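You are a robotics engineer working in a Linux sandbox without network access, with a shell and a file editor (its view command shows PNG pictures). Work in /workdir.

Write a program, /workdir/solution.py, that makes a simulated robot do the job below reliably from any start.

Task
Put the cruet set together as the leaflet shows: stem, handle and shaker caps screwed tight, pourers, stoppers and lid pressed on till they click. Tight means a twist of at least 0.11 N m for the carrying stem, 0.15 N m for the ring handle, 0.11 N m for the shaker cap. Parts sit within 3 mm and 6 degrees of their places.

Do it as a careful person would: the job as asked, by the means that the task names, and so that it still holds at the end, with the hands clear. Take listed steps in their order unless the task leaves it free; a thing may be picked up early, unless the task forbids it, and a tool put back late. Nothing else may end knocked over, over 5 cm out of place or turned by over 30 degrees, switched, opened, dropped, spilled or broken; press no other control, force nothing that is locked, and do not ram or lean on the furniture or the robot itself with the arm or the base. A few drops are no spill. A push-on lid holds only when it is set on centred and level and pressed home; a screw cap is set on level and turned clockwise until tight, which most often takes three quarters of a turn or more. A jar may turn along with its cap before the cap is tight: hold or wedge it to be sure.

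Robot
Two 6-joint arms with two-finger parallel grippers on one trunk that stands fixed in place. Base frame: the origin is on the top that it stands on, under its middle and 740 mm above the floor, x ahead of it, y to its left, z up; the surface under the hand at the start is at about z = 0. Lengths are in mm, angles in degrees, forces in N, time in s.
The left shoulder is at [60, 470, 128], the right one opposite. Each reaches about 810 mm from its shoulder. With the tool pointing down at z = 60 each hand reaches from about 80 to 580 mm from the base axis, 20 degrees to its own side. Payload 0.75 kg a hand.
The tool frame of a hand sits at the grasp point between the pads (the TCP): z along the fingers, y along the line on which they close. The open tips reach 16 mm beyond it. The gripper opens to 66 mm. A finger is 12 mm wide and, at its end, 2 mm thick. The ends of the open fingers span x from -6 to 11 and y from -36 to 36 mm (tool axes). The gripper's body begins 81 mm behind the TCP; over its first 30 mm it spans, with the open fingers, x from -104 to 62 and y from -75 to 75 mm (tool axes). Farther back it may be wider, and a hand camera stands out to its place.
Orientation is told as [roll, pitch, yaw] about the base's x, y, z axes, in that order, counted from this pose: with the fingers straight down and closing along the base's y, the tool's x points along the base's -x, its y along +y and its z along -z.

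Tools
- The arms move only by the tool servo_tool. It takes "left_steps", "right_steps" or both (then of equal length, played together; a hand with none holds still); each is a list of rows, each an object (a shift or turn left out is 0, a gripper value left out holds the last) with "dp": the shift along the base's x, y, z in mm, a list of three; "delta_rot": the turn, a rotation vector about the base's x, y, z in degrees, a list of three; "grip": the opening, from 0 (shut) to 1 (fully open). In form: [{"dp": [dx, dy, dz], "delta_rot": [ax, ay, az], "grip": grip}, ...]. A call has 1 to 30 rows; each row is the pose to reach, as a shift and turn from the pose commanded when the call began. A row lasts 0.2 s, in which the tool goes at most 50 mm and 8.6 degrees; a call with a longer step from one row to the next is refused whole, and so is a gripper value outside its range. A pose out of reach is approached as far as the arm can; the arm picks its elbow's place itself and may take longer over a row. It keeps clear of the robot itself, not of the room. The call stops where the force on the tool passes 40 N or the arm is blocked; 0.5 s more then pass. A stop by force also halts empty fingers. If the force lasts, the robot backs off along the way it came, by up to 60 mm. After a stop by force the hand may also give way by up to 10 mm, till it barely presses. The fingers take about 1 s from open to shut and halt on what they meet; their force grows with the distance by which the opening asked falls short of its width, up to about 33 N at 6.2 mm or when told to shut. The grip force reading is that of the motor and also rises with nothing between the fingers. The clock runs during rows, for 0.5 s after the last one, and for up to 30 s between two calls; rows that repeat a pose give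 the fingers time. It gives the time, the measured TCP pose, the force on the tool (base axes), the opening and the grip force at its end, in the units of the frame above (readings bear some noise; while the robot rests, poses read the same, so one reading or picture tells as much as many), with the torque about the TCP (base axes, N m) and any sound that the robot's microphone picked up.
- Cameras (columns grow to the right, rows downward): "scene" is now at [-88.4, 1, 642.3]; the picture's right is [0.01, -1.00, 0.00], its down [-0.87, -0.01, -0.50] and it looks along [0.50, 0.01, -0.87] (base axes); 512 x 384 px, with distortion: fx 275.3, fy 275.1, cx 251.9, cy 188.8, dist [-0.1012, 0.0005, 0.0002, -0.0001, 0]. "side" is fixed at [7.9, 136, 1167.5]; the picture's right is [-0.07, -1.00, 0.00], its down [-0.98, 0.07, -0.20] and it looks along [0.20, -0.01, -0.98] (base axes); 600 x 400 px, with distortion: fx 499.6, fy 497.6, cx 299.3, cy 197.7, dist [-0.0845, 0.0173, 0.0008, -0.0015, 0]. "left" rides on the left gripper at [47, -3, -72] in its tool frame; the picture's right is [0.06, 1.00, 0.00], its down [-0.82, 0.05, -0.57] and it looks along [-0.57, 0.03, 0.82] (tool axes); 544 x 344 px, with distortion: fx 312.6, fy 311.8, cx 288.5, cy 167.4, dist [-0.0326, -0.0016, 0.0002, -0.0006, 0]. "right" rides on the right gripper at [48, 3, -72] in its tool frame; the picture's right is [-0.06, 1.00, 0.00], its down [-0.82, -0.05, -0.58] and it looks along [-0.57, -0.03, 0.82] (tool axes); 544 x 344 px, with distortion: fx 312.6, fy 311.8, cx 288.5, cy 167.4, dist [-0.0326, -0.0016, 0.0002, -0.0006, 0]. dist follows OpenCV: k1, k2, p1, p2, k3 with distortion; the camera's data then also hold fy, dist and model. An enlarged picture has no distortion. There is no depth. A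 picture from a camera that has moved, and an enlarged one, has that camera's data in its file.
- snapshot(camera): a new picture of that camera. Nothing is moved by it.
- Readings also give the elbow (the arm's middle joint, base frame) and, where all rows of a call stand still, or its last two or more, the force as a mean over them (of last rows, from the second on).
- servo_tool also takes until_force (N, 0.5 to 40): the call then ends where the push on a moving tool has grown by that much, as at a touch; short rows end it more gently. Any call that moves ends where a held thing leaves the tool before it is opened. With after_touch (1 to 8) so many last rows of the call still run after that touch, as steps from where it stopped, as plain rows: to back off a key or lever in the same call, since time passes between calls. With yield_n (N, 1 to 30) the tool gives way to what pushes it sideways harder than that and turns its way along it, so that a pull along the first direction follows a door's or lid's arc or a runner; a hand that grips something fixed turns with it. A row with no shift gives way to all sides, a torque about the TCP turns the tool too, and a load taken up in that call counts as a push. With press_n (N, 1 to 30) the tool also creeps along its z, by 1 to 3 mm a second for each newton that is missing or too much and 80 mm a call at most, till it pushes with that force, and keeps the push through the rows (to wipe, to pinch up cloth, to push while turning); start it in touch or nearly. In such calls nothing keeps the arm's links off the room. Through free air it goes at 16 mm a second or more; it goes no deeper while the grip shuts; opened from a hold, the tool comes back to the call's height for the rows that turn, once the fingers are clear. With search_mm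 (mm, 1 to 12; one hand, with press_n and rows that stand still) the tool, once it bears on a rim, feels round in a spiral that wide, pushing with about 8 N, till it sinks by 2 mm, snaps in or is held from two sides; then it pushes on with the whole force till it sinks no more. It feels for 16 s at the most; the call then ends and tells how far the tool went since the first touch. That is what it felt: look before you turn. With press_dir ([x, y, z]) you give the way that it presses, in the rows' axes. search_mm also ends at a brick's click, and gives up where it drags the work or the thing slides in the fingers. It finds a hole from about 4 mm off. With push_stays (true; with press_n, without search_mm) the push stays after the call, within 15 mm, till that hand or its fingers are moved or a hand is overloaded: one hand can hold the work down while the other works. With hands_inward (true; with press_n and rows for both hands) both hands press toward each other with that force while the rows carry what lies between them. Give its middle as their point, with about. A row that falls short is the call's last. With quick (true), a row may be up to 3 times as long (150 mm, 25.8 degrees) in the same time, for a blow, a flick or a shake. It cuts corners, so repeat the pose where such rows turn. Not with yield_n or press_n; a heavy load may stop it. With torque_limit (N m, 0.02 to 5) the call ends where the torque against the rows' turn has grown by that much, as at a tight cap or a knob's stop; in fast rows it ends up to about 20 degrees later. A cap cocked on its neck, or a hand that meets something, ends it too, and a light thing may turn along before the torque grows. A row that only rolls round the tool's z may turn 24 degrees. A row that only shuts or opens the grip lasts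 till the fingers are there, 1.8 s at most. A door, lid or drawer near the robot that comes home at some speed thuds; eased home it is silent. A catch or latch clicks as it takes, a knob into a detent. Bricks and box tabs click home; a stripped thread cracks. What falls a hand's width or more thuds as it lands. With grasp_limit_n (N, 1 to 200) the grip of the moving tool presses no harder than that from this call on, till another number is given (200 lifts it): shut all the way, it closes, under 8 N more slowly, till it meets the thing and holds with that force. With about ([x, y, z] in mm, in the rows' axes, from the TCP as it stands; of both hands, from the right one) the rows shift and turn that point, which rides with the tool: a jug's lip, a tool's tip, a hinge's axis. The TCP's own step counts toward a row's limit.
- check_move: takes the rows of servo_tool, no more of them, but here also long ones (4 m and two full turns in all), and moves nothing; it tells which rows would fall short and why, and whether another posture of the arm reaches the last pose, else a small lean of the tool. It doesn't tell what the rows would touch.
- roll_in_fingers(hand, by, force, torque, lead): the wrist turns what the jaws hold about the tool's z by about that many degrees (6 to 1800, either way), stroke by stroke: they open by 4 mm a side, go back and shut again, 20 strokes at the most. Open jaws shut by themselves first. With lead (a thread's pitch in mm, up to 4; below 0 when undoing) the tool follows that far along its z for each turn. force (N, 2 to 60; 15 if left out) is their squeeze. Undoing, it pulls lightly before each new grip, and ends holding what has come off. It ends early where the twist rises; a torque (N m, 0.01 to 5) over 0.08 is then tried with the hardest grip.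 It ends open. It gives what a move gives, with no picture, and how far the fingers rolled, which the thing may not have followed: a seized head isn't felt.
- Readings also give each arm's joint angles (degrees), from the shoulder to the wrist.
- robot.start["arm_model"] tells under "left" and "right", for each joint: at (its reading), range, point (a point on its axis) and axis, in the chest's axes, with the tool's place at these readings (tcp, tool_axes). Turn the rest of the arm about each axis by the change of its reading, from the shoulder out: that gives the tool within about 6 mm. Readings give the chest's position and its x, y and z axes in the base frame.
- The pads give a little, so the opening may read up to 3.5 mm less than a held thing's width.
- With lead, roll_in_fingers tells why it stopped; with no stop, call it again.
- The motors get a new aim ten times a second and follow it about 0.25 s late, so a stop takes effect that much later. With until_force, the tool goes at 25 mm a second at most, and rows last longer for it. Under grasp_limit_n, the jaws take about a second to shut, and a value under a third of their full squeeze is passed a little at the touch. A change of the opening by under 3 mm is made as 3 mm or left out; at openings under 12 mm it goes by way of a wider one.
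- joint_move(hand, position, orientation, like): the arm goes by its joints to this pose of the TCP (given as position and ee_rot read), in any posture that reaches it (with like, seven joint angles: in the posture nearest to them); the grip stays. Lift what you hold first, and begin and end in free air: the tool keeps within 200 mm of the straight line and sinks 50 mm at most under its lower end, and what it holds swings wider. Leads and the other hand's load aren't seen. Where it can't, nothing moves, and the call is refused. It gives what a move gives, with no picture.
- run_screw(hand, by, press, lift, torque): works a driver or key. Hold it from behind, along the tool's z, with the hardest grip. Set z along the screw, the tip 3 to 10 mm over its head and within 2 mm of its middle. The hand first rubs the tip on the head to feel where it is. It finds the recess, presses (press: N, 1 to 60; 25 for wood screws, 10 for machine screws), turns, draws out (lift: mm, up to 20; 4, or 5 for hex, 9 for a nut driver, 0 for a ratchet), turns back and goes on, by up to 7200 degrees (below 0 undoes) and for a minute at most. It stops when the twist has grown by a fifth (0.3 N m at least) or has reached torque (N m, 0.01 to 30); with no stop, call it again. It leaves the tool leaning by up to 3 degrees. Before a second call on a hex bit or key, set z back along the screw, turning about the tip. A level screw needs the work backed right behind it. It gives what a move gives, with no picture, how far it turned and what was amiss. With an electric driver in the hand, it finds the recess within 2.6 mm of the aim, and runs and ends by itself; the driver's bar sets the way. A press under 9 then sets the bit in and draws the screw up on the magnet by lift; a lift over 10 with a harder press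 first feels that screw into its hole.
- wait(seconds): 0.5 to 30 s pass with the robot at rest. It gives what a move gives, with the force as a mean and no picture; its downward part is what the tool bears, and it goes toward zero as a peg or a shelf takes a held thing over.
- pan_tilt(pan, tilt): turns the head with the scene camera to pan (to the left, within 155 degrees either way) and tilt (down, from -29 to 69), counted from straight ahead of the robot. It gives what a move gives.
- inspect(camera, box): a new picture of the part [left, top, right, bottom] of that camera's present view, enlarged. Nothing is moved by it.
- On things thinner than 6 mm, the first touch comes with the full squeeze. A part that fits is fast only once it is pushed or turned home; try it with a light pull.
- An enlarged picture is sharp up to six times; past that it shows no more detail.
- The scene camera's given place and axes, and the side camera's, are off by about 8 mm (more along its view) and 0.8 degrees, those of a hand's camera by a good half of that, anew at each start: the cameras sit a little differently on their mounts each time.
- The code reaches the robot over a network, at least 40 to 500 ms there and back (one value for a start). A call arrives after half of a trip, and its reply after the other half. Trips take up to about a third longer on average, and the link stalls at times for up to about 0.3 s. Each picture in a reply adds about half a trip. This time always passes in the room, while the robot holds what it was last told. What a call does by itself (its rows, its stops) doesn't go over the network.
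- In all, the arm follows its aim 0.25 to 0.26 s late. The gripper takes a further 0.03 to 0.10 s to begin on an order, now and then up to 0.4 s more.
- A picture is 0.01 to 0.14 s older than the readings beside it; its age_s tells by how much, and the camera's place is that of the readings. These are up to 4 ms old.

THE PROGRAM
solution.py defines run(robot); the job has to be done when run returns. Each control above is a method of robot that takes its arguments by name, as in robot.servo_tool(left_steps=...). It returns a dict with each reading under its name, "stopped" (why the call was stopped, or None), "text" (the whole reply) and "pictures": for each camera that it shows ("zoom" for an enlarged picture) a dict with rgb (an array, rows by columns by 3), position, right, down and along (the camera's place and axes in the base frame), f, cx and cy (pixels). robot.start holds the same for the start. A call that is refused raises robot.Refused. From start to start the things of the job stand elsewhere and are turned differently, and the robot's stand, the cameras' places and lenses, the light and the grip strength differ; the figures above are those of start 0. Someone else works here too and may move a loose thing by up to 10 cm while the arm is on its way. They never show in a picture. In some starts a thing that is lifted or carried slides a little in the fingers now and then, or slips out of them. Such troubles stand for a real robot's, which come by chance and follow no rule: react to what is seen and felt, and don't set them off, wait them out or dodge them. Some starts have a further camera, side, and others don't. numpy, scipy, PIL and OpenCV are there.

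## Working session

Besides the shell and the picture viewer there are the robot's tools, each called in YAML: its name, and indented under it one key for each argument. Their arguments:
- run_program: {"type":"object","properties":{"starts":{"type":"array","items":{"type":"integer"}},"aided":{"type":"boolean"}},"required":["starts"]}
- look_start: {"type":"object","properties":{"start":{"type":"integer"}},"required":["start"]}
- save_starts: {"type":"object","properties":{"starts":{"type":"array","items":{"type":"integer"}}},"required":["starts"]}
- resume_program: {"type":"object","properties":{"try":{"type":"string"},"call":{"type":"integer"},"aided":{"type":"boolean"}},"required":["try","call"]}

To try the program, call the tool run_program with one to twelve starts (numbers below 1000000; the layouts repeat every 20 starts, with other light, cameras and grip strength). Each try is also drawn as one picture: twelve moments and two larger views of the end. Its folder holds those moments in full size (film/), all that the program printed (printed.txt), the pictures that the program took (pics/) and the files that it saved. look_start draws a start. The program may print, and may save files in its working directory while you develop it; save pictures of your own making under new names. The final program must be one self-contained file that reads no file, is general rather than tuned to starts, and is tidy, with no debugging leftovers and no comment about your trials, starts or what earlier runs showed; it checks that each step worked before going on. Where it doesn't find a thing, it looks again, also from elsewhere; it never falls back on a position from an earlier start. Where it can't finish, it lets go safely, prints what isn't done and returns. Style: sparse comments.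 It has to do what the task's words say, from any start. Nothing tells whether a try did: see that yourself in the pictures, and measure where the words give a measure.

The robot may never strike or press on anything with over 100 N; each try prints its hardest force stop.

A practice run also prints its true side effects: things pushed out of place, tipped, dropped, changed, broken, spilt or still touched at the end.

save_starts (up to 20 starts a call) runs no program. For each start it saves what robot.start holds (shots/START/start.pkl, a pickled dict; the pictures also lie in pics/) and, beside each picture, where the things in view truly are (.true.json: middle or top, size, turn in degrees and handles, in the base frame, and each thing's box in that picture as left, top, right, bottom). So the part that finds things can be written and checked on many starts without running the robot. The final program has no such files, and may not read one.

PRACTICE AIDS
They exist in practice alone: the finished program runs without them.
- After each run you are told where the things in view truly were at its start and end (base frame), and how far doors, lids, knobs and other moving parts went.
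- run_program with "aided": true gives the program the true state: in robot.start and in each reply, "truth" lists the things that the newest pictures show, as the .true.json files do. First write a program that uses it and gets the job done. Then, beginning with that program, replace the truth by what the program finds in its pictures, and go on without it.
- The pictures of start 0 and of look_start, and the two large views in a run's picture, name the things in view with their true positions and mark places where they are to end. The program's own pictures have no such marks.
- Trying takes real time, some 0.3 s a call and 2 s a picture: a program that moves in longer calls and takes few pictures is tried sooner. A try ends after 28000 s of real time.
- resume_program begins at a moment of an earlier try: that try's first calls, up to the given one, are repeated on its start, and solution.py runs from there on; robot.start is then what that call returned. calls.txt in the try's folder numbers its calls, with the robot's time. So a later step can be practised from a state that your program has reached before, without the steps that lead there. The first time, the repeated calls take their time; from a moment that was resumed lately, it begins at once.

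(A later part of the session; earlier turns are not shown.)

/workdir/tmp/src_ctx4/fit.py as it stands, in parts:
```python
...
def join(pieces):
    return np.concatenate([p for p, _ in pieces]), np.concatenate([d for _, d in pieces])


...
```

View /workdir/runs/023_start160/film.png

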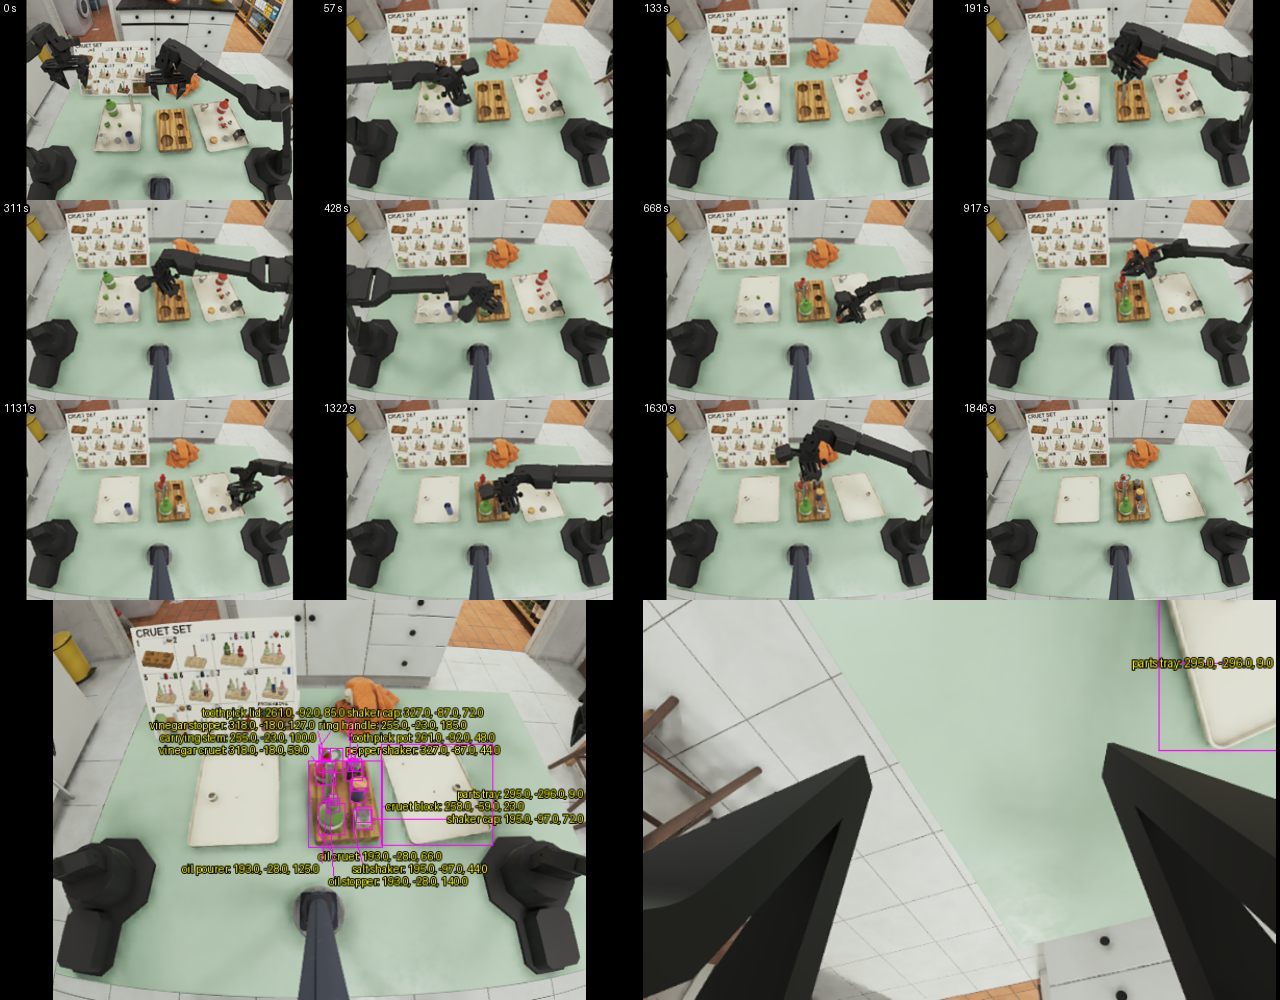

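```bash
cd /workdir; grep -v "^#" runs/023_start173/trace.txt | grep -v "settle" | cut -c1-220 | sed -n '/CALIBRATED/,$p' | head -150
```

```text
CALIBRATED 12 [ 0.4  0.2 -0.4 -2.3  0.6  0.9  0.3 -0.1 -0.1 -0.7 -0.4 -0.7  5.7  2.4 -0.1] 3.723233044742129 <block 325,0 z0-46 y-29 t0 err [2.  0.9 0. ]>
   survey block 0.85
   survey tray 0.93
   survey tray 0.91
   survey oilcr=0.00 oilpo=0.00 oilst=0.00 vincr=0.00 vinpo=0.00 vinst=0.00 potpo=0.00 pepsh=0.00 lidli=0.00 stest=0.00 rinri=0.00 salca=0.00 pepca=0.00 salsh=0.00
   seek oil cruet 0.62 (array([406.7, 297. ,   4. ]), array([0., 0., 1.])) <oil cruet 405,295 z4-109 y-90 t0 err [ 1.8  2.1 -0.5]>
   seek oil pourer 0.82 (array([309.9, 331.8,  17.4]), array([-0.5, -0.8, -0. ])) <oil pourer 298,314 z3-31 y-122 t92 err [1.7 2.2 0.4]>
   seek oil stopper 0.78 (array([391., 248.,  12.]), array([-0.5, -0.8,  0. ])) <oil stopper 385,239 z4-20 y-94 t90 err [ 0.2 -0.1 -0. ]>
   seek vinegar cruet 0.78 (array([ 407.2, -295.9,    4. ]), array([ 0., -0.,  1.])) <vinegar cruet 405,-295 z4-96 y-90 t0 err [ 2.3 -0.9 -0. ]>
   seek vinegar pourer 0.85 (array([ 327.3, -311.8,    3.9]), array([-0.,  0.,  1.])) <vinegar pourer 325,-310 z5-42 y-90 t0 err [ 2.3 -1.8 -1.4]>
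   seek vinegar stopper 0.79 (array([ 374.7, -216.8,   12. ]), array([-0.9, -0.3,  0. ])) <vinegar stopper 364,-219 z4-20 y3 t90 err [ 0.5 -1.5 -0. ]>
   seek pot 0.68 (array([247.1, 190.7,   4. ]), array([0., 0., 1.])) <pot 245,188 z4-74 y-90 t0 err [2.1 2.7 0. ]>
   seek pepper shaker 0.66 (array([ 247.5, -312.5,    3.8]), array([-0.,  0.,  1.])) <pepper shaker 245,-310 z4-66 y-90 t0 err [ 2.5 -2.4 -0.2]>
   seek lid 0.75 (array([ 246.4, -188.4,    4.1]), array([-0., -0.,  1.])) <lid 245,-188 z4-23 y-90 t0 err [ 1.4 -0.4 -0.4]>
   seek stem 0.86 (array([421.1, 191.6,   4.1]), array([0., 0., 1.])) <stem 420,190 z4-134 y-90 t0 err [1.2 1.6 0.1]>
   seek ring 0.88 (array([ 422.2, -195.4,    4. ]), array([0., 0., 1.])) <ring 420,-195 z4-64 y-90 t0 err [ 2.2 -0.4  0. ]>
   seek salt cap 0.82 (array([246.4, 252.8,   4.1]), array([0., 0., 1.])) <salt cap 245,250 z4-19 y-90 t0 err [1.4 2.8 0.4]>
   seek pepper cap 0.8 (array([ 246.3, -250.9,    4. ]), array([ 0., -0.,  1.])) <pepper cap 245,-250 z4-19 y-90 t0 err [ 1.3 -0.9  0.3]>
   seek salt shaker 0.77 (array([247.4, 313.5,   3.9]), array([-0., -0.,  1.])) <salt shaker 245,310 z4-66 y-90 t0 err [ 2.4  3.5 -0.1]>
   seek oil cruet 0.62 (array([406.7, 297. ,   4. ]), array([0., 0., 1.])) <oil cruet 405,295 z4-109 y-90 t0 err [ 1.8  2.1 -0.5]>
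   survey cup 0.35 [-68.4  90.    3.9]
   survey cup 0.72 [  0.7 -60.7   3.8]
SURVEY call 50 t 99.2 cpu 8.5 unknown [] off []
CHECKPOINT stem call 50 t 99.2
   survey block 0.85
   survey tray 0.86
   survey tray 0.95
   survey oilcr=0.61 oilpo=0.82 oilst=0.78 vincr=0.78 vinpo=0.85 vinst=0.79 potpo=0.68 pepsh=0.66 lidli=0.75 stest=0.86 rinri=0.87 salca=0.82 pepca=0.78 salsh=0.76
   survey cup 0.34 [-66.6  90.2   3.9]
   survey cup 0.73 [  1.1 -60.7   4. ]
SURVEY call 56 t 99.2 cpu 1.9 unknown [] off []
CHOOSE stem left 0.5 0.5 5 [421.4 192.   68.6  60.    0.   -5. ] False
   fit 13 STEM call 59 share 0.64 n 266 moved [-1.9  1.1 -0.2  0.   0.2 -0. ] at [419.3 192.7   4. ]
   found [-1.7  1.  -0.2  0.   0.   0. ] <stem 420,190 z4-134 y-90 t0 err [-0.5  2.7 -0. ]>
   fit 14 STEM call 65 share 0.55 n 54 moved [ 0.7  0.6  0.8  0.1 -0.6  0.1] at [419.7 192.2   5.2]
   fit 15 STEM call 67 share 0.82 n 54 moved [ 0.2  0.3 -0.3 -0.2 -0.   0. ] at [418.  193.4  31.8]
   fit 16 STEM call 69 share 0.72 n 54 moved [-0.   0.  -0.1  0.1  0.1  0. ] at [343.5  33.4  69.4]
   fit 17 BLOCK call 70 share 0.81 n 169 moved [ 1.   1.3 -0.9  0.2 -0.2 -0. ] at [328.    2.2  -0.9]
   above 0 [0. 0.] [ 0.4 -0.1 14.7]
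   peck 0 [-0.1  0.   4.7] mouth 11.0 across [0.9 0.5]
   seated stem pecks 1 [ 0.3 -0.5  4.6] [-0.  0.  1.]
   fit 18 STEM call 78 share 0.67 n 273 moved [ 1.   0.1 -0.9  0.1 -0.4  0.2] at [346.3  33.6  38.7]
   placed stem 0.67 [1.  0.1 4.4] <stem 344,31 z39-169 y152 t0 err [ 1.9  2.6 -0.3]> <block 326,0 z0-46 y-29 t0 err [1.8 2.1 0. ]>
SCREW stem 4.2 left 0 [[93.0, -207.0]] [345.   34.2 104.1 -66.8   0.  -10. ]
   fit 19 STEM call 81 share 0.65 n 249 moved [ 1.3  0.1  0.4  0.2 -0.3 -0. ] at [346.6  33.7  40. ]
   look [346.3  33.5  40. ] -119 <stem 344,31 z39-169 y152 t0 err [2.3 2.5 0.6]> <block 326,0 z0-46 y-29 t0 err [2.9 2.  0. ]>
   fit 20 STEM call 87 share 0.76 n 113 moved [-2.5 -0.6 -0.2 -0.2  0.2 -0. ] at [343.8  32.9  39.5]
   look [344.   33.   39.5] -119 <stem 344,31 z39-169 y152 t0 err [-0.   2.   0.6]> <block 326,0 z0-46 y-29 t0 err [0.5 1.5 0. ]>
   stroke 100 100 twist 0.12 [-0.8  1.1  1.6] 
   stroke 100 200 twist 0.14 [1.6 2.4 1.6] 
   stroke 100 300 twist 0.14 [2.6 0.1 1.6] 
   fit 21 STEM call 97 share 0.77 n 130 moved [-0.2 -0.4  0.3 -0.2  0.2 -0. ] at [343.8  32.6  38.5]
   look [343.9  32.8  38.5] -59 <stem 344,31 z38-168 y-147 t0 err [-0.1  1.8  0.2]> <block 326,0 z0-46 y-29 t0 err [0.4 1.3 0. ]>
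   stroke 100 400 twist 0.14 [ 0.3  1.1 -2. ] 
   stroke 100 500 twist 0.11 [ 1.2  1.6 -2. ] 
   stroke 100 600 twist 0.11 [ 1.7  0.7 -1.9] 
   fit 22 STEM call 108 share 0.77 n 126 moved [-0.1 -0.   0.2 -0.2  0.2 -0. ] at [343.8  32.8  37.5]
   look [343.9  32.9  37.5] 1 <stem 344,31 z38-168 y-86 t0 err [-0.1  1.9 -0.7]> <block 326,0 z0-46 y-29 t0 err [0.5 1.4 0. ]>
   stroke 100 700 twist 0.11 [-0.3  1.1 -1.2] 
   stroke 100 800 twist 0.11 [ 1.2  2.2 -1.2] 
   stroke 100 900 twist 0.13 [ 1.8  0.6 -1.3] 
   fit 23 STEM call 117 share 0.76 n 128 moved [-0.2 -0.1  0.4 -0.2  0.2  0. ] at [343.8  32.9  36.9]
   look [343.9  33.1  36.9] 61 <stem 344,31 z37-167 y-25 t0 err [-0.1  2.1 -0.5]> <block 326,0 z0-46 y-29 t0 err [0.4 1.6 0. ]>
   stroke 100 1000 twist 0.14 [1.2 1.  0.5] 
   stroke 100 1100 twist 0.13 [0.6 0.8 0.4] 
   stroke 100 1200 twist 0.14 [-0.   1.8  0.5] 
   fit 24 STEM call 127 share 0.77 n 127 moved [-0.7  0.4  0.3 -0.2  0.2  0. ] at [343.2  33.4  35.9]
   look [343.4  33.6  35.9] 121 <stem 343,32 z36-166 y36 t0 err [ 0.4  1.6 -0.3]> <block 326,0 z0-46 y-29 t0 err [-0.1  2.2  0. ]>
   stroke 100 1300 twist 0.1 [-0.2  1.8 -0.6] 
   stroke 70 1370 twist 0.13 [ 0.5  2.4 -0.6] 
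   stroke 6 1376 twist 0.11 [ 0.7  2.3 -0.6] 
   stroke 6 1382 twist 0.13 [ 0.8  2.3 -0.7] 
   stroke 6 1388 twist 0.16 [ 0.9  2.3 -0.7] 
   stroke 6 1394 twist 0.16 [ 1.   2.3 -0.7] 
   stroke 6 1400 twist 0.14 [ 1.   2.3 -0.6] 
   stroke 6 1406 twist 0.13 [ 1.1  2.3 -0.7] 
   stroke 6 1412 twist 0.14 [ 1.2  2.2 -0.7] 
   stroke 6 1418 twist 0.13 [ 1.3  2.1 -0.7] 
   stroke 6 1424 twist 0.1 [ 1.2  1.9 -0.7] 
   stroke 6 1430 twist 0.16 [ 1.3  1.8 -0.7] 
   stroke 6 1436 twist 0.16 [ 1.3  1.8 -0.8] 
   stroke 6 1442 twist 0.13 [ 1.3  1.6 -0.8] 
   stroke 6 1448 twist 0.16 [ 1.2  1.5 -1.2] 
   stroke 6 1454 twist 0.16 [ 1.2  1.6 -0.9] 
   stroke 6 1460 twist 0.26 [ 1.1  1.5 -1.1] 
   stroke 6 1466 twist 0.24 [ 0.9  1.5 -1.1] 
   stroke 6 1472 twist 0.3 [ 0.8  1.5 -1.2] 
   stroke 6 1478 twist 0.31 [ 0.8  1.3 -1.2] 
   stroke 6 1484 twist 0.28 [ 0.8  1.4 -1.4] 
   stroke 6 1490 twist 0.23 [ 0.8  1.7 -1.5] 
   stroke 6 1496 twist 0.16 [ 0.7  1.7 -1.7] 
   fit 25 STEM call 156 share 0.78 n 127 moved [-0.2  0.5  0.6 -0.2  0.2 -0. ] at [343.2  34.1  35.6]
   look [343.3  34.3  35.6] -175 <stem 343,33 z35-165 y137 t0 err [0.3 1.3 0. ]> <block 326,1 z0-46 y-29 t0 err [-0.2  1.8  0. ]>
   stroke 6 1502 twist 0.25 [0.  1.4 0.1] 
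   stroke 6 1508 twist 0.31 [0.1 0.8 0.1] 
   stroke 6 1514 twist 0.21 [-0.1  1.1  0.1] 
   stroke 6 1520 twist 0.17 [-0.3  0.5  0.1] 
   stroke 6 1526 twist 0.2 [-0.5  0.4 -0.1] 
   stroke 6 1532 twist 0.33 [-0.6  0.6 -0.1] 
   stroke 6 1538 twist 0.28 [-0.6  1.3  0. ] 
   stroke 6 1544 twist 0.21 [-0.4  1.6 -0.1] 
   stroke 6 1550 twist 0.14 [-0.8  1.3 -0.3] 
   stroke 6 1556 twist 0.2 [-1.2  1.3 -0.3] 
   stroke 6 1562 twist 0.34 [-1.2  1.4 -0.4] 
   stroke 6 1568 twist 0.24 [-1.2  1.6 -0.4] 
   stroke 6 1574 twist 0.21 [-1.3  1.7 -0.4] 
   stroke 6 1580 twist 0.14 [-1.2  1.8 -0.4] 
   stroke 6 1586 twist 0.19 [-1.1  2.  -0.4] 
   stroke 6 1592 twist 0.32 [-0.2  2.1 -0.5] 
   stroke 6 1598 twist 0.26 [-0.2  2.1 -0.5] 
   stroke 6 1604 twist 0.21 [-0.1  2.2 -0.5] 
   stroke 6 1610 twist 0.19 [ 0.1  2.1 -0.5] 
   stroke 6 1616 twist 0.18 [ 0.3  2.1 -0.4] 
   stroke 6 1622 twist 0.29 [ 0.5  2.  -0.4] 
   stroke 6 1628 twist 0.31 [ 0.8  1.5 -0.4] 
   stroke 6 1634 twist 0.22 [ 1.   1.1 -0.5] 
   stroke 6 1640 twist 0.16 [ 0.5  1.4 -0.4] 
   stroke 6 1646 twist 0.18 [ 0.4  2.  -0.4] 
   stroke 6 1652 twist 0.29 [ 0.3  2.1 -0.5] 
   stroke 6 1658 twist 0.32 [ 0.3  2.  -0.5] 
   stroke 6 1664 twist 0.23 [ 0.5  1.2 -0.5] 
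   stroke 6 1670 twist 0.16 [ 0.3  1.6 -0.5] 
   stroke 6 1676 twist 0.19 [ 0.3  1.4 -0.7] 
   stroke 6 1682 twist 0.32 [ 0.4  1.6 -0.8] 
   stroke 6 1688 twist 0.32 [ 0.4  2.1 -0.9] 
   stroke 6 1694 twist 0.21 [ 0.3  1.8 -1. ] 
   stroke 6 1700 twist 0.17 [ 0.3  1.7 -1.1] 
   stroke 6 1706 twist 0.19 [-0.   1.6 -1.3] 
   stroke 6 1712 twist 0.28 [ 0.   1.8 -1.3] 
   stroke 6 1718 twist 0.26 [-0.2  1.5 -1.3] 
   stroke 6 1724 twist 0.22 [-0.7  1.  -1.1] 
   stroke 6 1730 twist 0.15 [-1.1  0.8 -1.3] 
   stroke 6 1736 twist 0.21 [-1.3  0.8 -1.7] 
   stroke 6 1742 twist 0.32 [-1.4  1.  -1.9] 
   stroke 6 1748 twist 0.3 [-0.7  1.6 -1.8] 
   stroke 6 1754 twist 0.22 [-0.8  1.7 -1.8] 
   stroke 6 1760 twist 0.19 [-0.5  1.9 -1.9] 
   stroke 6 1766 twist 0.21 [-0.8  1.9 -2.3] 
   stroke 6 1772 twist 0.3 [-0.5  2.1 -2.4] 
   stroke 6 1778 twist 0.29 [-0.2  2.  -2.2] 
   stroke 6 1784 twist 0.22 [-0.2  2.1 -2.2] 
   stroke 6 1790 twist 0.15 [-0.1  2.1 -2.2] 
   stroke 6 1796 twist 0.2 [-0.2  2.  -2.3] 
   fit 26 STEM call 212 share 0.77 n 131 moved [-0.7  0.8  0.4 -0.3  0.1 -0. ] at [342.6  35.1  35.4]
   look [342.7  35.4  35.4] -115 <stem 342,34 z35-165 y137 t0 err [0.7 1.4 0. ]> <block 325,2 z0-46 y-28 t0 err [0.2 1.9 0. ]>
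   stroke 6 1802 twist 0.3 [ 0.9  1.6 -0.2] 
   stroke 6 1808 twist 0.3 [ 0.9  1.6 -0.2] 
   stroke 6 1814 twist 0.23 [ 0.9  2.  -0.4] 
   stroke 6 1820 twist 0.17 [ 0.7  1.4 -0.3] 
   stroke 6 1826 twist 0.19 [ 0.7  1.  -0.3] 
```

```bash
cd /workdir; for s in 160 162 175; do echo == $s; grep -E "CHECKPOINT|CHOOSE|seated|SETBACK|SCREW|PRESS|placed|END" runs/023_start$s/trace.txt | cut -c1-170 | sed 's/<[^>]*>$//' ; done | head -230
```

```text
== 160
CHECKPOINT stem call 50 t 112.0
CHOOSE stem left 0.8 0.8 5 [379.9 143.7  68.5  -0.   -0.   -5. ] False
   seated stem pecks 1 [ 0.1 -1.1  3.4] [-0.  0.  1.]
   placed stem 0.62 [-0.1  0.8  4.6] <stem 256,-23 z39-169 y-158 t0 err [ 0.3 -2.1  0.6]> 
SCREW stem 3.8 right 0 [[216.0, -84.0]] [257.6 -26.7 102.8 -43.9   0.    0. ]
CHECKPOINT oil_cruet call 149 t 332.1
CHOOSE oil cruet left 0.9 0.9 10 [361.  252.7  57.9  67.3   0.   10. ] False
   seated oil cruet pecks 7 [-1.   0.   0.7] [-0.  0.  1.]
   placed oil cruet 0.63 [0.8 0.5 1.4] <oil cruet 193,-27 z13-118 y-15 t0 err [ 1.5 -2.9  0.9]> 
CHECKPOINT vinegar_cruet call 227 t 444.1
CHOOSE vinegar cruet right 0.4 0.4 10 [ 375.7 -327.9   53.8   90.7    0.    10. ] False
   seated vinegar cruet pecks 1 [0.  0.2 1. ] [-0. -0.  1.]
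   placed vinegar cruet 0.66 [-0.9 -0.1  1. ] <vinegar cruet 318,-19 z13-105 y147 t0 err [ 0.6 -3.3  1.4]> 
CHECKPOINT oil_pourer call 258 t 497.5
CHOOSE oil pourer left 0.7 0.7 5 [281.6 261.7  34.2  -0.   -0.    5. ] False
   seated oil pourer pecks 5 [-1.5 -1.1  0.7] [0. 0. 1.]
   placed oil pourer 0.71 [-0.4 -0.2  1.2] <oil pourer 193,-28 z107-144 y81 t0 err [ 1.1 -1.7  0.3]> 
PRESS oil pourer 0.0 right [-0.  0.  0.]
CHECKPOINT vinegar_pourer call 335 t 617.5
CHOOSE vinegar pourer right 6.8 18.9 90 [ 277.6 -316.5   29.8   58.     0.    -0.1] (array([ 156.8, -161.6,   13.4]), array([ 0.2, -1. ,  0. ]))
CHOOSE vinegar pourer right 0.8 0.8 63 [ 162.4 -183.3   25.   100.     9.   -27. ] False
   seated vinegar pourer pecks 2 [0.4 1.2 1.9] [-0. -0.  1.]
   placed vinegar pourer 0.72 [-0.7 -0.3  1.5] <vinegar pourer 318,-19 z94-131 y-54 t0 err [ 0.1 -2.   1. ]> 
PRESS vinegar pourer 0.3 right [-45.   0.   0.]
CHECKPOINT oil_stopper call 404 t 726.1
CHOOSE oil stopper left 0.3 0.3 5 [281.2 200.7  28.5  -0.   -0.   -5. ] False
   seated oil stopper pecks 3 [-0.3 -1.6  0.2] [0. 0. 1.]
   placed oil stopper 0.59 [-0.1 -0.5  0.5] <oil stopper 193,-28 z130-152 y-157 t0 err [-0.1 -1.8 -0.5]> 
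PRESS oil stopper 0.0 right [-0.  0.  0.]
CHECKPOINT vinegar_stopper call 459 t 812.9
CHOOSE vinegar stopper right 1.3 1.3 69 [ 319.9 -308.1   24.1  -60.9    0.   -21. ] False
SETBACK the vinegar stopper does not go into its place
   seated vinegar stopper pecks 3 [ 1.  -0.3  1. ] [-0. -0.  1.]
   placed vinegar stopper 0.75 [-0.5  0.1  0.9] <vinegar stopper 318,-18 z117-139 y-56 t0 err [ 0.2 -1.4  0.6]> <vinegar pourer 318,-18 z93-130 y-53 t0 err [ 0.7 -1.4 -0.
PRESS vinegar stopper 1.0 right [-45.   0.   0.]
CHECKPOINT salt_shaker call 600 t 1011.8
CHOOSE salt shaker left 8.2 8.2 30 [205.7 258.8  56.9   2.1   0.   30. ] False
SETBACK the salt shaker cannot be brought to its place as it is held
CHOOSE salt shaker left 9.4 9.4 30 [205.9 257.9  57.7   2.3   0.   30. ] False
   seated salt shaker pecks 2 [-0.6 -0.3  0.2] [-0.  0.  1.]
   placed salt shaker 0.79 [0.3 0.1 0.5] <salt shaker 196,-97 z13-75 y94 t0 err [ 0.7 -1.3  1.1]> 
CHECKPOINT pepper_shaker call 668 t 1107.0
CHOOSE pepper shaker right 1.2 1.2 15 [ 224.4 -369.7   58.4   12.1    0.    15. ] False
   seated pepper shaker pecks 3 [ 0.5 -0.  -0.1] [-0. -0.  1.]
   placed pepper shaker 0.73 [ 0.2 -0.   0.6] <pepper shaker 326,-87 z13-75 y-176 t0 err [ 0.4 -3.7  1. ]> 
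CHECKPOINT salt_cap call 715 t 1174.2
CHOOSE salt cap left 5.8 5.8 15 [204.1 199.9  24.2  30.    0.   15. ] False
   seated salt cap pecks 2 [-1.2 -0.5  3.9] [-0.  0.  1.]
   placed salt cap 0.86 [-0.   0.1  4.4] <salt cap 196,-97 z70-84 y52 t0 err [ 1.  -1.6  0.7]> 
SCREW salt cap 6.9 right -8 [[150.0, -20.0]] [197.  -98.9  90.4  99.7   0.   -8. ]
CHECKPOINT pepper_cap call 804 t 1323.5
CHOOSE pepper cap right 0.1 0.1 0 [ 212.1 -309.5   24.9   45.     0.     0. ] False
   seated pepper cap pecks 1 [1.  1.2 5.5] [-0. -0.  1.]
   placed pepper cap 0.8 [0.4 0.7 6.2] <pepper cap 327,-87 z70-84 y-124 t0 err [ 0.4 -3.5  0.9]> 
SCREW pepper cap 4.4 right 0 [[95.0, -95.0]] [328.2 -92.   91.9 -35.2   0.    0. ]
CHECKPOINT pot call 878 t 1438.9
CHOOSE pot right 3.3 3.3 20 [202.6 132.1  73.1  73.5   0.  -20. ] False
   seated pot pecks 1 [-0.  -0.7  0.5] [0. 0. 1.]
   placed pot 0.8 [ 0.  -0.8  0.9] <pot 261,-92 z13-83 y-69 t0 err [ 0.7 -2.4  1.2]> 
CHECKPOINT lid call 910 t 1489.2
CHOOSE lid right 0.5 0.5 5 [ 204.9 -249.2   30.3    0.     0.     5. ] False
   seated lid pecks 1 [1.  1.8 1.2] [-0. -0.  1.]
   placed lid 0.65 [0.  0.1 2. ] <lid 261,-92 z76-95 y-122 t0 err [-0.3 -2.9  0.3]> 
PRESS lid 0.0 right [-0.  0.  0.]
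CHECKPOINT ring call 952 t 1548.0
CHOOSE ring right 0.9 0.9 5 [ 377.  -230.3   25.    98.7    0.    -5. ] False
   seated ring pecks 8 [-0.8 -0.6  4.1] [-0. -0.  1.]
   placed ring 0.68 [ 0.4 -0.3  5.3] <ring 255,-23 z159-219 y-79 t0 err [ 1.4 -2.4  1.2]> 
SCREW ring 4.0 right 0 [[216.0, -84.0]] [257.6 -26.  180.  -43.8   0.    0. ]
END t 1843.5 cpu 115.422626682
== 162
CHECKPOINT stem call 50 t 103.5
CHOOSE stem left 5.3 5.3 25 [479.1 147.2  67.9   0.    0.  -25. ] False
   seated stem pecks 1 [-1.2 -0.1  3.7] [0. 0. 1.]
   placed stem 0.73 [0.2 0.  3.9] <stem 367,-71 z39-169 y-156 t0 err [ 3.8 -0.1 -0. ]> 
SCREW stem 4.0 right 0 [[202.0, -98.0]] [371.7 -72.1 103.1 -57.9   0.    0. ]
CHECKPOINT oil_cruet call 153 t 322.1
CHOOSE oil cruet left 4.4 4.4 25 [468.2 259.6  56.6 100.4   0.   25. ] False
   seated oil cruet pecks 4 [1.7 0.2 1.5] [-0.  0.  1.]
   placed oil cruet 0.72 [ 1.3 -1.4  1.5] <oil cruet 423,-42 z13-118 y-108 t0 err [ 1.7 -0.6  0.8]> 
CHECKPOINT vinegar_cruet call 205 t 395.5
CHOOSE vinegar cruet right 0.4 0.4 10 [ 458.3 -342.5   54.    74.9    0.    10. ] False
   seated vinegar cruet pecks 2 [ 0.7 -0.2  0.4] [0. 0. 1.]
   placed vinegar cruet 0.74 [ 0.4 -0.1  0.5] <vinegar cruet 312,-101 z13-105 y-2 t0 err [ 1.7 -0.3  0.4]> 
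CHECKPOINT oil_pourer call 240 t 451.4
CHOOSE oil pourer left 15.8 44.5 90 [ 361.1  279.9   29.2 -143.1   17.     0.1] (array([345.7, 228. ,  17.4]), array([0.8, 0.6, 0. ]))
CHOOSE oil pourer left 0.6 0.6 69 [ 361.8  241.5   29.5 -140.     0.   -21. ] False
   seated oil pourer pecks 2 [1.5 0.  1. ] [0. 0. 1.]
   placed oil pourer 0.82 [-0.2  0.3  0.3] <oil pourer 423,-42 z107-144 y112 t0 err [ 1.4 -0.6  0.3]> 
PRESS oil pourer 3.8 right [ 45.   0. -10.]
CHECKPOINT vinegar_pourer call 311 t 586.7
CHOOSE vinegar pourer right 0.0 0.0 0 [ 379.3 -361.7   34.3    0.2    0.     0. ] False
   seated vinegar pourer pecks 1 [ 0.2  0.5 -0.5] [-0. -0.  1.]
   placed vinegar pourer 0.68 [ 0.4  0.4 -0.4] <vinegar pourer 312,-100 z94-131 y-18 t0 err [ 2.3 -1.  -1.1]> 
PRESS vinegar pourer 0.0 right [-0.  0.  0.]
CHECKPOINT oil_stopper call 356 t 654.4
CHOOSE oil stopper left 1.0 1.0 75 [417.  185.1  24.3  -2.8   0.  -14.9] False
CHOOSE oil stopper left 2.8 2.8 75 [425.9 185.   23.5 173.9   0.  -15.4] False
   seated oil stopper pecks 2 [ 0.2 -0.4  1.2] [0. 0. 1.]
   placed oil stopper 0.82 [-0.1 -1.   0.2] <oil stopper 423,-42 z130-152 y58 t0 err [ 0.7 -1.7 -0.4]> 
PRESS oil stopper 4.2 right [ 45.   0. -10.]
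CHECKPOINT vinegar_stopper call 409 t 749.2
CHOOSE vinegar stopper right 5.2 5.2 87 [ 427.  -277.9   24.4 -125.9    0.    -2.9] False
   seated vinegar stopper pecks 1 [ 0.2  0.2 -0.3] [-0.  0.  1.]
   placed vinegar stopper 0.75 [2.4 0.4 0.2] <vinegar stopper 312,-100 z117-139 y163 t0 err [ 6.1 -1.2 -0.2]> <vinegar pourer 312,-100 z93-130 y-18 t0 err [ 3.7 -1.6 -0.3
PRESS vinegar stopper 0.0 right [-0.  0.  0.]
CHECKPOINT salt_shaker call 453 t 825.5
CHOOSE salt shaker left 3.0 3.0 20 [312.2 272.   59.3 -97.2   0.  -20. ] False
   seated salt shaker pecks 5 [-0.4 -0.2  0.3] [-0.  0.  1.]
   placed salt shaker 0.77 [ 0.3 -0.7 -0.1] <salt shaker 393,20 z13-75 y-62 t0 err [ 4.  -0.3  0.3]> 
CHECKPOINT pepper_shaker call 510 t 904.9
CHOOSE pepper shaker right 1.0 1.0 15 [ 297.8 -357.2   58.4   89.6    0.    15. ] False
   seated pepper shaker pecks 1 [-0.   0.6 -0.3] [-0.  0.  1.]
   placed pepper shaker 0.72 [0.4 1.  0.3] <pepper shaker 277,-40 z13-75 y-62 t0 err [ 2.5 -0.7 -0.2]> 
CHECKPOINT salt_cap call 539 t 950.2
CHOOSE salt cap left 0.9 0.9 10 [310.7 213.4  24.5  45.    0.   10. ] False
   seated salt cap pecks 4 [0.2 0.4 4.7] [-0.  0.  1.]
   placed salt cap 0.92 [-0.8 -0.6  4.4] <salt cap 393,20 z70-84 y-62 t0 err [1.  0.4 0.2]> 
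SCREW salt cap 7.9 left -8 [[-3.0, -163.0]] [394.7  21.2  91.2 -63.3   0.   -8. ]
CHECKPOINT pepper_cap call 638 t 1105.5
CHOOSE pepper cap right 0.0 0.0 0 [ 298.2 -301.1   24.9   -0.     0.     0. ] False
   seated pepper cap pecks 2 [-0.1 -0.5  5. ] [-0. -0.  1.]
   placed pepper cap 0.81 [0.3 0.  5.6] <pepper cap 277,-40 z70-84 y82 t0 err [ 2.  -0.2  0.1]> 
SCREW pepper cap 4.5 right 0 [[213.0, 23.0]] [277.3 -39.7  91.4 163.    0.    0. ]
CHECKPOINT pot call 718 t 1236.1
CHOOSE pot left 0.8 0.8 10 [311.8 148.4  72.8   1.8  -0.   10. ] False
SETBACK the pot does not go into its place
   seated pot pecks 7 [0.8 0.8 0.8] [-0.  0.  1.]
   placed pot 0.89 [ 0.2 -0.8  0.4] <pot 335,-11 z13-83 y81 t0 err [ 2.1 -1.1  0.1]> 
CHECKPOINT lid call 893 t 1483.8
CHOOSE lid right 0.8 0.8 5 [ 299.4 -238.9   30.3    0.     0.     5. ] False
   seated lid pecks 1 [0.3 0.9 1.1] [-0. -0.  1.]
   placed lid 0.71 [0.4 0.3 1.6] <lid 335,-11 z76-95 y72 t0 err [ 2.9 -0.5 -0.3]> 
PRESS lid 0.5 right [165.   0.   0.]
CHECKPOINT ring call 936 t 1549.9
CHOOSE ring right 1.8 1.8 5 [ 472.4 -245.7   25.    90.7    0.    -5. ] False
   seated ring pecks 2 [-0.5 -0.3  4.4] [-0. -0.  1.]
   placed ring 0.66 [0.2 0.1 5.1] <ring 367,-71 z159-219 y-95 t0 err [ 2.6 -0.5  1.1]> 
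SCREW ring 4.2 right 0 [[202.0, -98.0]] [369.  -72.1 180.3  42.2   0.  -10. ]
SETBACK the ring is not where it was seen
SCREW ring 5.2 right 0 [[202.0, -98.0]] [369.9 -72.  176.   42.1   0.  -10. ]
END t 1882.2 cpu 97.664066191
== 175
CHECKPOINT stem call 48 t 87.9
CHOOSE stem left 0.3 0.3 5 [425.  241.8  68.4  -0.    0.   -5. ] False
   seated stem pecks 2 [ 0.8 -0.2  3.6] [-0.  0.  1.]
   placed stem 0.64 [ 0.6 -1.   4.4] <stem 314,21 z39-169 y-154 t0 err [ 7.  -0.1  0.1]> 
SCREW stem 4.2 left 0 [[90.0, -210.0]] [ 318.8   21.6  103.  -169.9    0.     0. ]
CHECKPOINT oil_cruet call 152 t 285.3
CHOOSE oil cruet left 4.7 4.7 25 [406.5 314.4  56.6  92.7   0.   25. ] False
   seated oil cruet pecks 1 [ 0.1 -0.6  2.1] [-0.  0.  1.]
   placed oil cruet 0.69 [0.9 0.6 1.5] <oil cruet 371,2 z13-118 y5 t0 err [7.2 2.4 0.4]> 
CHECKPOINT vinegar_cruet call 184 t 327.9
CHOOSE vinegar cruet right 0.8 0.8 10 [ 406.4 -245.9   53.9   75.1    0.    10. ] False
   seated vinegar cruet pecks 1 [0.7 1.5 1.3] [-0. -0.  1.]
   placed vinegar cruet 0.63 [0.9 1.1 1.4] <vinegar cruet 252,44 z13-105 y35 t0 err [6.6 0.9 0.9]> 
CHECKPOINT oil_pourer call 217 t 375.2
CHOOSE oil pourer left 31.3 47.8 90 [304.1 380.4  29.5  27.3   9.    0.2] (array([217.5, 126.4,  13.4]), array([-0.9, -0.3,  0. ]))
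CHOOSE oil pourer left 0.5 0.5 69 [197.8 119.2  25.5  20.    0.  -21. ] False
   seated oil pourer pecks 1 [ 0.  -0.4  0.8] [-0.  0.  1.]
   placed oil pourer 0.78 [-0.2  1.5  0.9] <oil pourer 371,2 z107-144 y8 t0 err [ 6.   3.  -0.1]> 
PRESS oil pourer 3.9 left [-60.   0. -10.]
CHECKPOINT vinegar_pourer call 283 t 486.3
CHOOSE vinegar pourer right 0.8 0.8 10 [ 323.5 -256.9   34.5   30.    -0.   -10. ] False
   seated vinegar pourer pecks 1 [ 0.6  0.4 -0.2] [-0.  0.  1.]
   placed vinegar pourer 0.6 [ 0.4  0.3 -0.5] <vinegar pourer 253,44 z94-131 y-55 t0 err [ 5.6  1.1 -0.6]> 
PRESS vinegar pourer 0.0 left [-0.  0.  0.]
CHECKPOINT oil_stopper call 327 t 556.0
CHOOSE oil stopper left 1.2 1.2 75 [327.5 268.7  24.4  65.4   0.  -15. ] False
CHOOSE oil stopper left 3.7 3.7 75 [ 330.5  277.    22.4 -111.5    0.   -15.8] False
   seated oil stopper pecks 1 [ 0.3 -0.8  1.3] [-0.  0.  1.]
   placed oil stopper 0.81 [-0.7 -0.6 -0.1] <oil stopper 371,3 z130-152 y82 t0 err [ 5.2  0.2 -1.7]> 
PRESS oil stopper 4.4 left [-60.   0. -10.]
CHECKPOINT vinegar_stopper call 375 t 629.7
CHOOSE vinegar stopper right 5.5 5.5 81 [ 327.6 -215.7   24.3 -144.     9.    -9. ] False
   seated vinegar stopper pecks 2 [-0.2  1.1  0.4] [-0. -0.  1.]
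   placed vinegar stopper 0.78 [1.1 1.  0.7] <vinegar stopper 252,44 z117-139 y-127 t0 err [8.8 2.  0.2]> 
PRESS vinegar stopper 0.0 left [-0.  0.  0.]
CHECKPOINT salt_shaker call 428 t 714.5
CHOOSE salt shaker left 1.4 1.4 15 [253.8 363.4  58.7  -0.1   0.   15. ] False
   seated salt shaker pecks 1 [0.7 0.  0.3] [-0.  0.  1.]
   placed salt shaker 0.73 [0.3 1.1 0.2] <salt shaker 397,66 z13-75 y-19 t0 err [ 5.6  3.  -0.3]> 
CHECKPOINT pepper_shaker call 457 t 749.6
CHOOSE pepper shaker right 7.2 inf 5 [ 247.3 -249.3   59.1   -7.1    0.     5. ] (array([100.,   0.,   0.]), array([0., 0., 1.]))
CHOOSE pepper shaker left 1.1 1.1 15 [103.   -3.6  54.6 -50.    0.   15. ] False
   seated pepper shaker pecks 1 [ 0.3 -0.4  0.2] [0. 0. 1.]
   placed pepper shaker 0.76 [0.1 0.8 0.4] <pepper shaker 272,110 z13-75 y71 t0 err [ 5.8  1.6 -0.2]> 
CHECKPOINT salt_cap call 508 t 828.2
CHOOSE salt cap left 0.2 0.2 0 [ 247.9  301.3   24.9 -120.     0.     0. ] False
   seated salt cap pecks 1 [-0.1 -0.8  4.5] [-0.  0.  1.]
   placed salt cap 0.89 [-0.4  0.2  4.4] <salt cap 396,66 z70-84 y56 t0 err [ 6.9  2.9 -0.1]> 
SCREW salt cap 7.9 left -8 [[-49.0, -199.0]] [403.3  68.9  91.  -99.5   0.   -8. ]
CHECKPOINT pepper_cap call 591 t 948.8
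CHOOSE pepper cap left 7.1 7.1 35 [ 250.  -180.1   21.8   90.     0.    35. ] False
SETBACK the pepper shaker is not where it was seen
SETBACK the pepper shaker is not where it was seen
SETBACK the pepper cap does not go into its place
CHOOSE pepper cap left 9.0 9.0 30 [ 245.4 -181.1   23.7  119.6    0.    30. ] False
SETBACK the pepper shaker is not where it was seen
SETBACK the pepper shaker is not where it was seen
SETBACK the pepper shaker is not where it was seen
CHOOSE pepper cap left 10.4 10.4 40 [ 248.1 -177.2   22.6   89.6    0.    40. ] False
   seated pepper cap pecks 1 [-0.2 -0.8  4.2] [0. 0. 1.]
   placed pepper cap 0.95 [-0.2  0.6  3.4] <pepper cap 272,109 z70-84 y-94 t0 err [ 5.1  1.3 -0.8]> 
SCREW pepper cap 19.5 left 15 [[91.0, 11.0]] [280.2 113.3  89.8  51.1   0.   15. ]
CHECKPOINT pot call 887 t 1378.5
CHOOSE pot left 1.0 1.0 15 [253.9 238.8  72.6 -25.9   0.   15. ] False
   seated pot pecks 1 [ 0.3 -0.6  1.1] [-0.  0.  1.]
   placed pot 0.91 [-0.2  0.4  0.5] <pot 334,88 z13-83 y7 t0 err [ 5.7  2.  -0.2]> 
CHECKPOINT lid call 917 t 1417.2
CHOOSE lid left 3.7 3.7 20 [ 252.9 -123.3   29.2  135.     0.    20. ] False
SETBACK the pot is not where it was seen
   seated lid pecks 1 [ 2.  -1.3  0.9] [0. 0. 1.]
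   placed lid 0.74 [2.  1.  0.8] <lid 334,88 z76-95 y-174 t0 err [ 6.4  2.2 -0.8]> 
PRESS lid 0.1 left [-0.  0.  0.]
CHECKPOINT ring call 975 t 1501.3
CHOOSE ring right 8.2 8.2 25 [ 430.4 -159.4   23.2  -95.6    0.    25. ] False
SETBACK the stem is not where it was seen
SETBACK the stem is not where it was seen
SETBACK the stem is not where it was seen
CHOOSE ring right 28.1 inf 120 [ 434.2 -138.8   24.6   47.2    0.   -30. ] (array([ 130.5, -134.8,    9. ]), array([ 1. , -0.2,  0. ]))
SETBACK the fingers do not get down to the ring
CHOOSE ring right 34.5 inf 110 [ 434.1 -139.8   25.8   45.5    0.   -22.4] (array([ 130., -140.,    9.]), array([1., 0., 0.]))
SETBACK the fingers do not get down to the ring
CHOOSE ring right 31.9 inf 120 [ 438.8 -146.5   25.8   46.1    0.   -30.8] (array([ 165.2, -169.5,    9. ]), array([-0.2,  1. ,  0. ]))
SETBACK the fingers do not get down to the ring
CHOOSE ring right 29.8 50.3 110 [ 440.4 -149.8   25.9 -126.5    0.    20.6] (array([ 130.5, -134.8,    9. ]), array([ 1. , -0.2,  0. ]))
SETBACK the fingers do not get down to the ring
END t 1725.5 cpu 137.170073483
```

```bash
cd /workdir; cat > summ.py <<'E'
import sys, re, glob
for d in sorted(glob.glob(f'/workdir/runs/{sys.argv[1]}_start*')):
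    out=[]
    for l in open(d+'/trace.txt'):
        w=l.split()
        if l.startswith('CHECKPOINT'): out.append(f'\n  ' if len(out) and w[1] in ('salt_shaker',) else ''); out.append(f"| {''.join(x[:2] for x in w[1].split('_')) if '_' in w[1] else w[1]}@{w[3]}")
        elif l.startswith('CHOOSE'): m=re.search(r'(left|right) (\S+) (\S+) (\S+)',l); out.append(f"{m[1][0].upper()}{m[4]}{'' if l.strip().endswith('False') else '>'}")
        elif 'seated' in l[:12]: out.append('p'+w[w.index('pecks')+1])
        elif l.startswith('SETBACK'): out.append('!['+' '.join(w[2:])[:38]+']')
        elif l.startswith('TIGHT'): out.append('T'+'/'.join(w[1:]))
        elif l.startswith('END'): out.append(f'END {float(w[2]):.0f}s')
        elif l.startswith('Traceback'): out.append('CRASH')
    print(d.split('_')[-1], ' '.join(o for o in out if o))
E
python3 summ.py 023; sed -n '/CHECKPOINT vinegar_stopper/,/PRESS/p' runs/023_start160/trace.txt | grep -E "fit |above|peck|SETB|found" | cut -c1-150 | head -75
```

```text
start160 | stem@50 L5 p1 | oicr@149 L10 p7 | vicr@227 R10 p1 | oipo@258 L5 p5 | vipo@335 R90> R63 p2 | oist@404 L5 p3 | vist@459 R69 ![vinegar stopper does not go into its p] p3 
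   | sash@600 L30 ![salt shaker cannot be brought to its p] L30 p2 | pesh@668 R15 p3 | saca@715 L15 p2 | peca@804 R0 p1 | pot@878 R20 p1 | lid@910 R5 p1 | ring@952 R5 p8 END 1844s
start162 | stem@50 L25 p1 | oicr@153 L25 p4 | vicr@205 R10 p2 | oipo@240 L90> L69 p2 | vipo@311 R0 p1 | oist@356 L75 L75 p2 | vist@409 R87 p1 
   | sash@453 L20 p5 | pesh@510 R15 p1 | saca@539 L10 p4 | peca@638 R0 p2 | pot@718 L10 ![pot does not go into its place] p7 | lid@893 R5 p1 | ring@936 R5 p2 ![ring is not where it was seen] END 1882s
start173 | stem@50 L5 p1 ![stem does not get tight] ![stem does not get tight] ![stem does not get tight] ![stem does not get tight] ![stem does not get tight] ![stem does not get tight] ![stem does not get tight] END 1207s
start175 | stem@48 L5 p2 | oicr@152 L25 p1 | vicr@184 R10 p1 | oipo@217 L90> L69 p1 | vipo@283 R10 p1 | oist@327 L75 L75 p1 | vist@375 R81 p2 
   | sash@428 L15 p1 | pesh@457 R5> L15 p1 | saca@508 L0 p1 | peca@591 L35 ![pepper shaker is not where it was seen] ![pepper shaker is not where it was seen] ![pepper cap does not go into its place] L30 ![pepper shaker is not where it was seen] ![pepper shaker is not where it was seen] ![pepper shaker is not where it was seen] L40 p1 | pot@887 L15 p1 | lid@917 L20 ![pot is not where it was seen] p1 | ring@975 R25 ![stem is not where it was seen] ![stem is not where it was seen] ![stem is not where it was seen] R120> ![fingers do not get down to the ring] R110> ![fingers do not get down to the ring] R120> ![fingers do not get down to the ring] R110> ![fingers do not get down to the ring] END 1726s
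   fit 79 VINEGAR_STOPPER call 469 share 0.73 n 157 moved [-3.3 -2.4 -0.7  1.2  0.6 -2.7] at [ 324.  -323.6   11.3]
   found [-3.1 -2.4 -0.7  1.2  0.6 -1.8] <vinegar stopper 322,-309 z2-22 y28 t90 err [-2.9 -5.  -0.4]>
   fit 80 VINEGAR_STOPPER call 475 share 0.77 n 109 moved [-0.8  1.   0.6 -0.1 -0.3 -1. ] at [ 323.3 -323.    12.1]
   fit 81 VINEGAR_STOPPER call 477 share 0.89 n 111 moved [ 0.5 -0.9 -0.5 -0.5 -0.3 -0. ] at [ 322.8 -324.2   39.4]
   fit 82 VINEGAR_STOPPER call 479 share 0.92 n 98 moved [ 0. -0.  0. -0. -0.  0.] at [319.4 -19.4 154.7]
   fit 83 VINEGAR_POURER call 480 share 0.66 n 195 moved [-0.3  0.7  0.5 -0.  -0.6 -0. ] at [318.7 -20.2  93.5]
   above 0 [0. 0.] [-0.6  0.2 18.2]
   peck 0 [ 1.3  1.4 13.7] mouth 14.2 across [0.9 0.3]
   fit 84 VINEGAR_STOPPER call 487 share 0.91 n 98 moved [ 0.   0.  -0.  -0.1 -0.   0. ] at [317.7 -20.3 140.5]
   above 1 [-0.  0.] [ 0.5  0.6 17.8]
   peck 1 [ 1.9  1.7 14. ] mouth 14.2 across [0.9 0.3]
   fit 85 VINEGAR_STOPPER call 494 share 0.90 n 98 moved [ 0. -0.  0.  0. -0.  0.] at [319.  -19.1 142.9]
   above 2 [ 0.1 -0.6] [ 0.6 -0.6 18.5]
   peck 2 [ 0.4  0.4 13.1] mouth 14.2 across [0.9 0.3]
   fit 86 VINEGAR_STOPPER call 500 share 0.92 n 98 moved [ 0.   0.   0.   0.  -0.1  0. ] at [316.9 -19.9 151. ]
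   fit 87 VINEGAR_POURER call 501 share 0.67 n 161 moved [ 0.2  0.   0.7 -0.1 -0.6 -0.1] at [318.7 -20.1  93.7]
   above 3 [0.6 0.7] [ 0.   0.9 18.2]
   peck 3 [ 0.4  2.1 14. ] mouth 14.2 across [0.9 0.3]
   fit 88 VINEGAR_STOPPER call 507 share 0.89 n 101 moved [ 0.  -0.  -0.  -0.1  0.  -0. ] at [318.  -19.4 141.2]
   above 4 [-1.1 -0.2] [-1.4 -0.5 18.9]
   peck 4 [-0.4  1.  14.1] mouth 14.2 across [0.9 0.3]
   fit 89 VINEGAR_STOPPER call 512 share 0.90 n 98 moved [ 0.  -0.   0.   0.  -0.1  0. ] at [316.  -21.  141.4]
   above 5 [ 1.1 -0.7] [ 1.5 -0.8 17.3]
   peck 5 [ 2.1  0.2 13.8] mouth 14.2 across [0.9 0.3]
   fit 90 VINEGAR_STOPPER call 518 share 0.91 n 99 moved [-0.  0. -0.  0. -0.  0.] at [319.1 -20.8 152.3]
   fit 91 VINEGAR_POURER call 519 share 0.59 n 169 moved [ 0.3  0.1  0.8  0.  -0.6 -0. ] at [318.7 -20.   93.8]
   above 6 [-0.4  1.4] [-0.2  1.3 18.3]
   peck 6 [ 0.8  3.  14.1] mouth 14.2 across [0.9 0.3]
   fit 92 VINEGAR_STOPPER call 526 share 0.91 n 99 moved [ 0. -0. -0. -0. -0.  0.] at [316.9 -17.4 141.5]
   above 7 [-0.7 -1.4] [-0.6 -1.5 18.6]
   peck 7 [-0.2 -0.1 12.8] mouth 14.2 across [0.9 0.3]
   fit 93 VINEGAR_STOPPER call 532 share 0.91 n 99 moved [ 0. -0.  0.  0. -0.  0.] at [316.7 -20.9 142.7]
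   above 8 [1.6 0.6] [ 1.3  0.6 19.2]
   peck 8 [ 2.7  2.2 14. ] mouth 14.2 across [0.9 0.3]
   fit 94 VINEGAR_STOPPER call 537 share 0.91 n 99 moved [-0.  0. -0.  0.  0.  0.] at [319.4 -18.4 152.4]
   fit 95 VINEGAR_POURER call 538 share 0.63 n 187 moved [ 0.4 -0.   0.9 -0.  -0.7 -0. ] at [318.9 -20.   93.9]
   above 9 [-1.7  0.7] [-2.2  0.6 16.5]
   peck 9 [-0.7  2.3 14.1] mouth 14.2 across [0.9 0.3]
   fit 96 VINEGAR_STOPPER call 546 share 0.91 n 99 moved [ 0. -0.  0. -0. -0.  0.] at [316.1 -18.3 142.5]
   above 10 [ 0.8 -1.8] [ 1.1 -1.5 18.5]
   peck 10 [ 1.3 -0.5 13. ] mouth 14.2 across [0.9 0.3]
   fit 97 VINEGAR_STOPPER call 551 share 0.90 n 99 moved [ 0.  0. -0. -0. -0.  0.] at [318.3 -20.8 141.4]
   above 11 [0.6 2. ] [ 0.4  2.4 17.5]
   peck 11 [ 1.4  3.6 13.9] mouth 14.2 across [0.9 0.3]
SETBACK the vinegar stopper does not go into its place
   fit 98 VINEGAR_STOPPER call 565 share 0.92 n 95 moved [ 0.1  0.  -0.1  0.  -0.   0.1] at [ 252.5 -539.9  222.5]
   fit 99 VINEGAR_STOPPER call 567 share 0.91 n 100 moved [ 0.  -0.1  0.1  0.  -0.   0. ] at [318.9 -19.7 155. ]
   fit 100 VINEGAR_POURER call 568 share 0.66 n 182 moved [-0.   1.4  0.8 -0.  -0.6 -0. ] at [318.9 -19.4  93.8]
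   above 0 [0. 0.] [ 0.  -0.1 16.8]
   peck 0 [ 1.1  1.9 13.6] mouth 14.2 across [0.9 0.3]
   fit 101 VINEGAR_STOPPER call 575 share 0.90 n 100 moved [ 0.  -0.   0.  -0.1 -0.  -0. ] at [318.7 -18.6 141. ]
   above 1 [-0.  0.] [-0.3  0.  18.5]
   peck 1 [ 0.1  1.2 13.7] mouth 14.2 across [0.9 0.3]
   fit 102 VINEGAR_STOPPER call 580 share 0.91 n 100 moved [-0. -0.  0. -0. -0.  0.] at [317.3 -18.8 142.2]
   above 2 [ 0.1 -0.6] [-0.1 -0.4 17.1]
   peck 2 [ 0.4 -0.5  8.1] mouth 14.2 across [0.9 0.3]
   seated vinegar stopper pecks 3 [ 1.  -0.3  1. ] [-0. -0.  1.]
   fit 103 VINEGAR_STOPPER call 588 share 0.75 n 159 moved [-0.5  0.1  0.7  0.5 -0.2 -0.1] at [318.2 -19.3 117.8]
```

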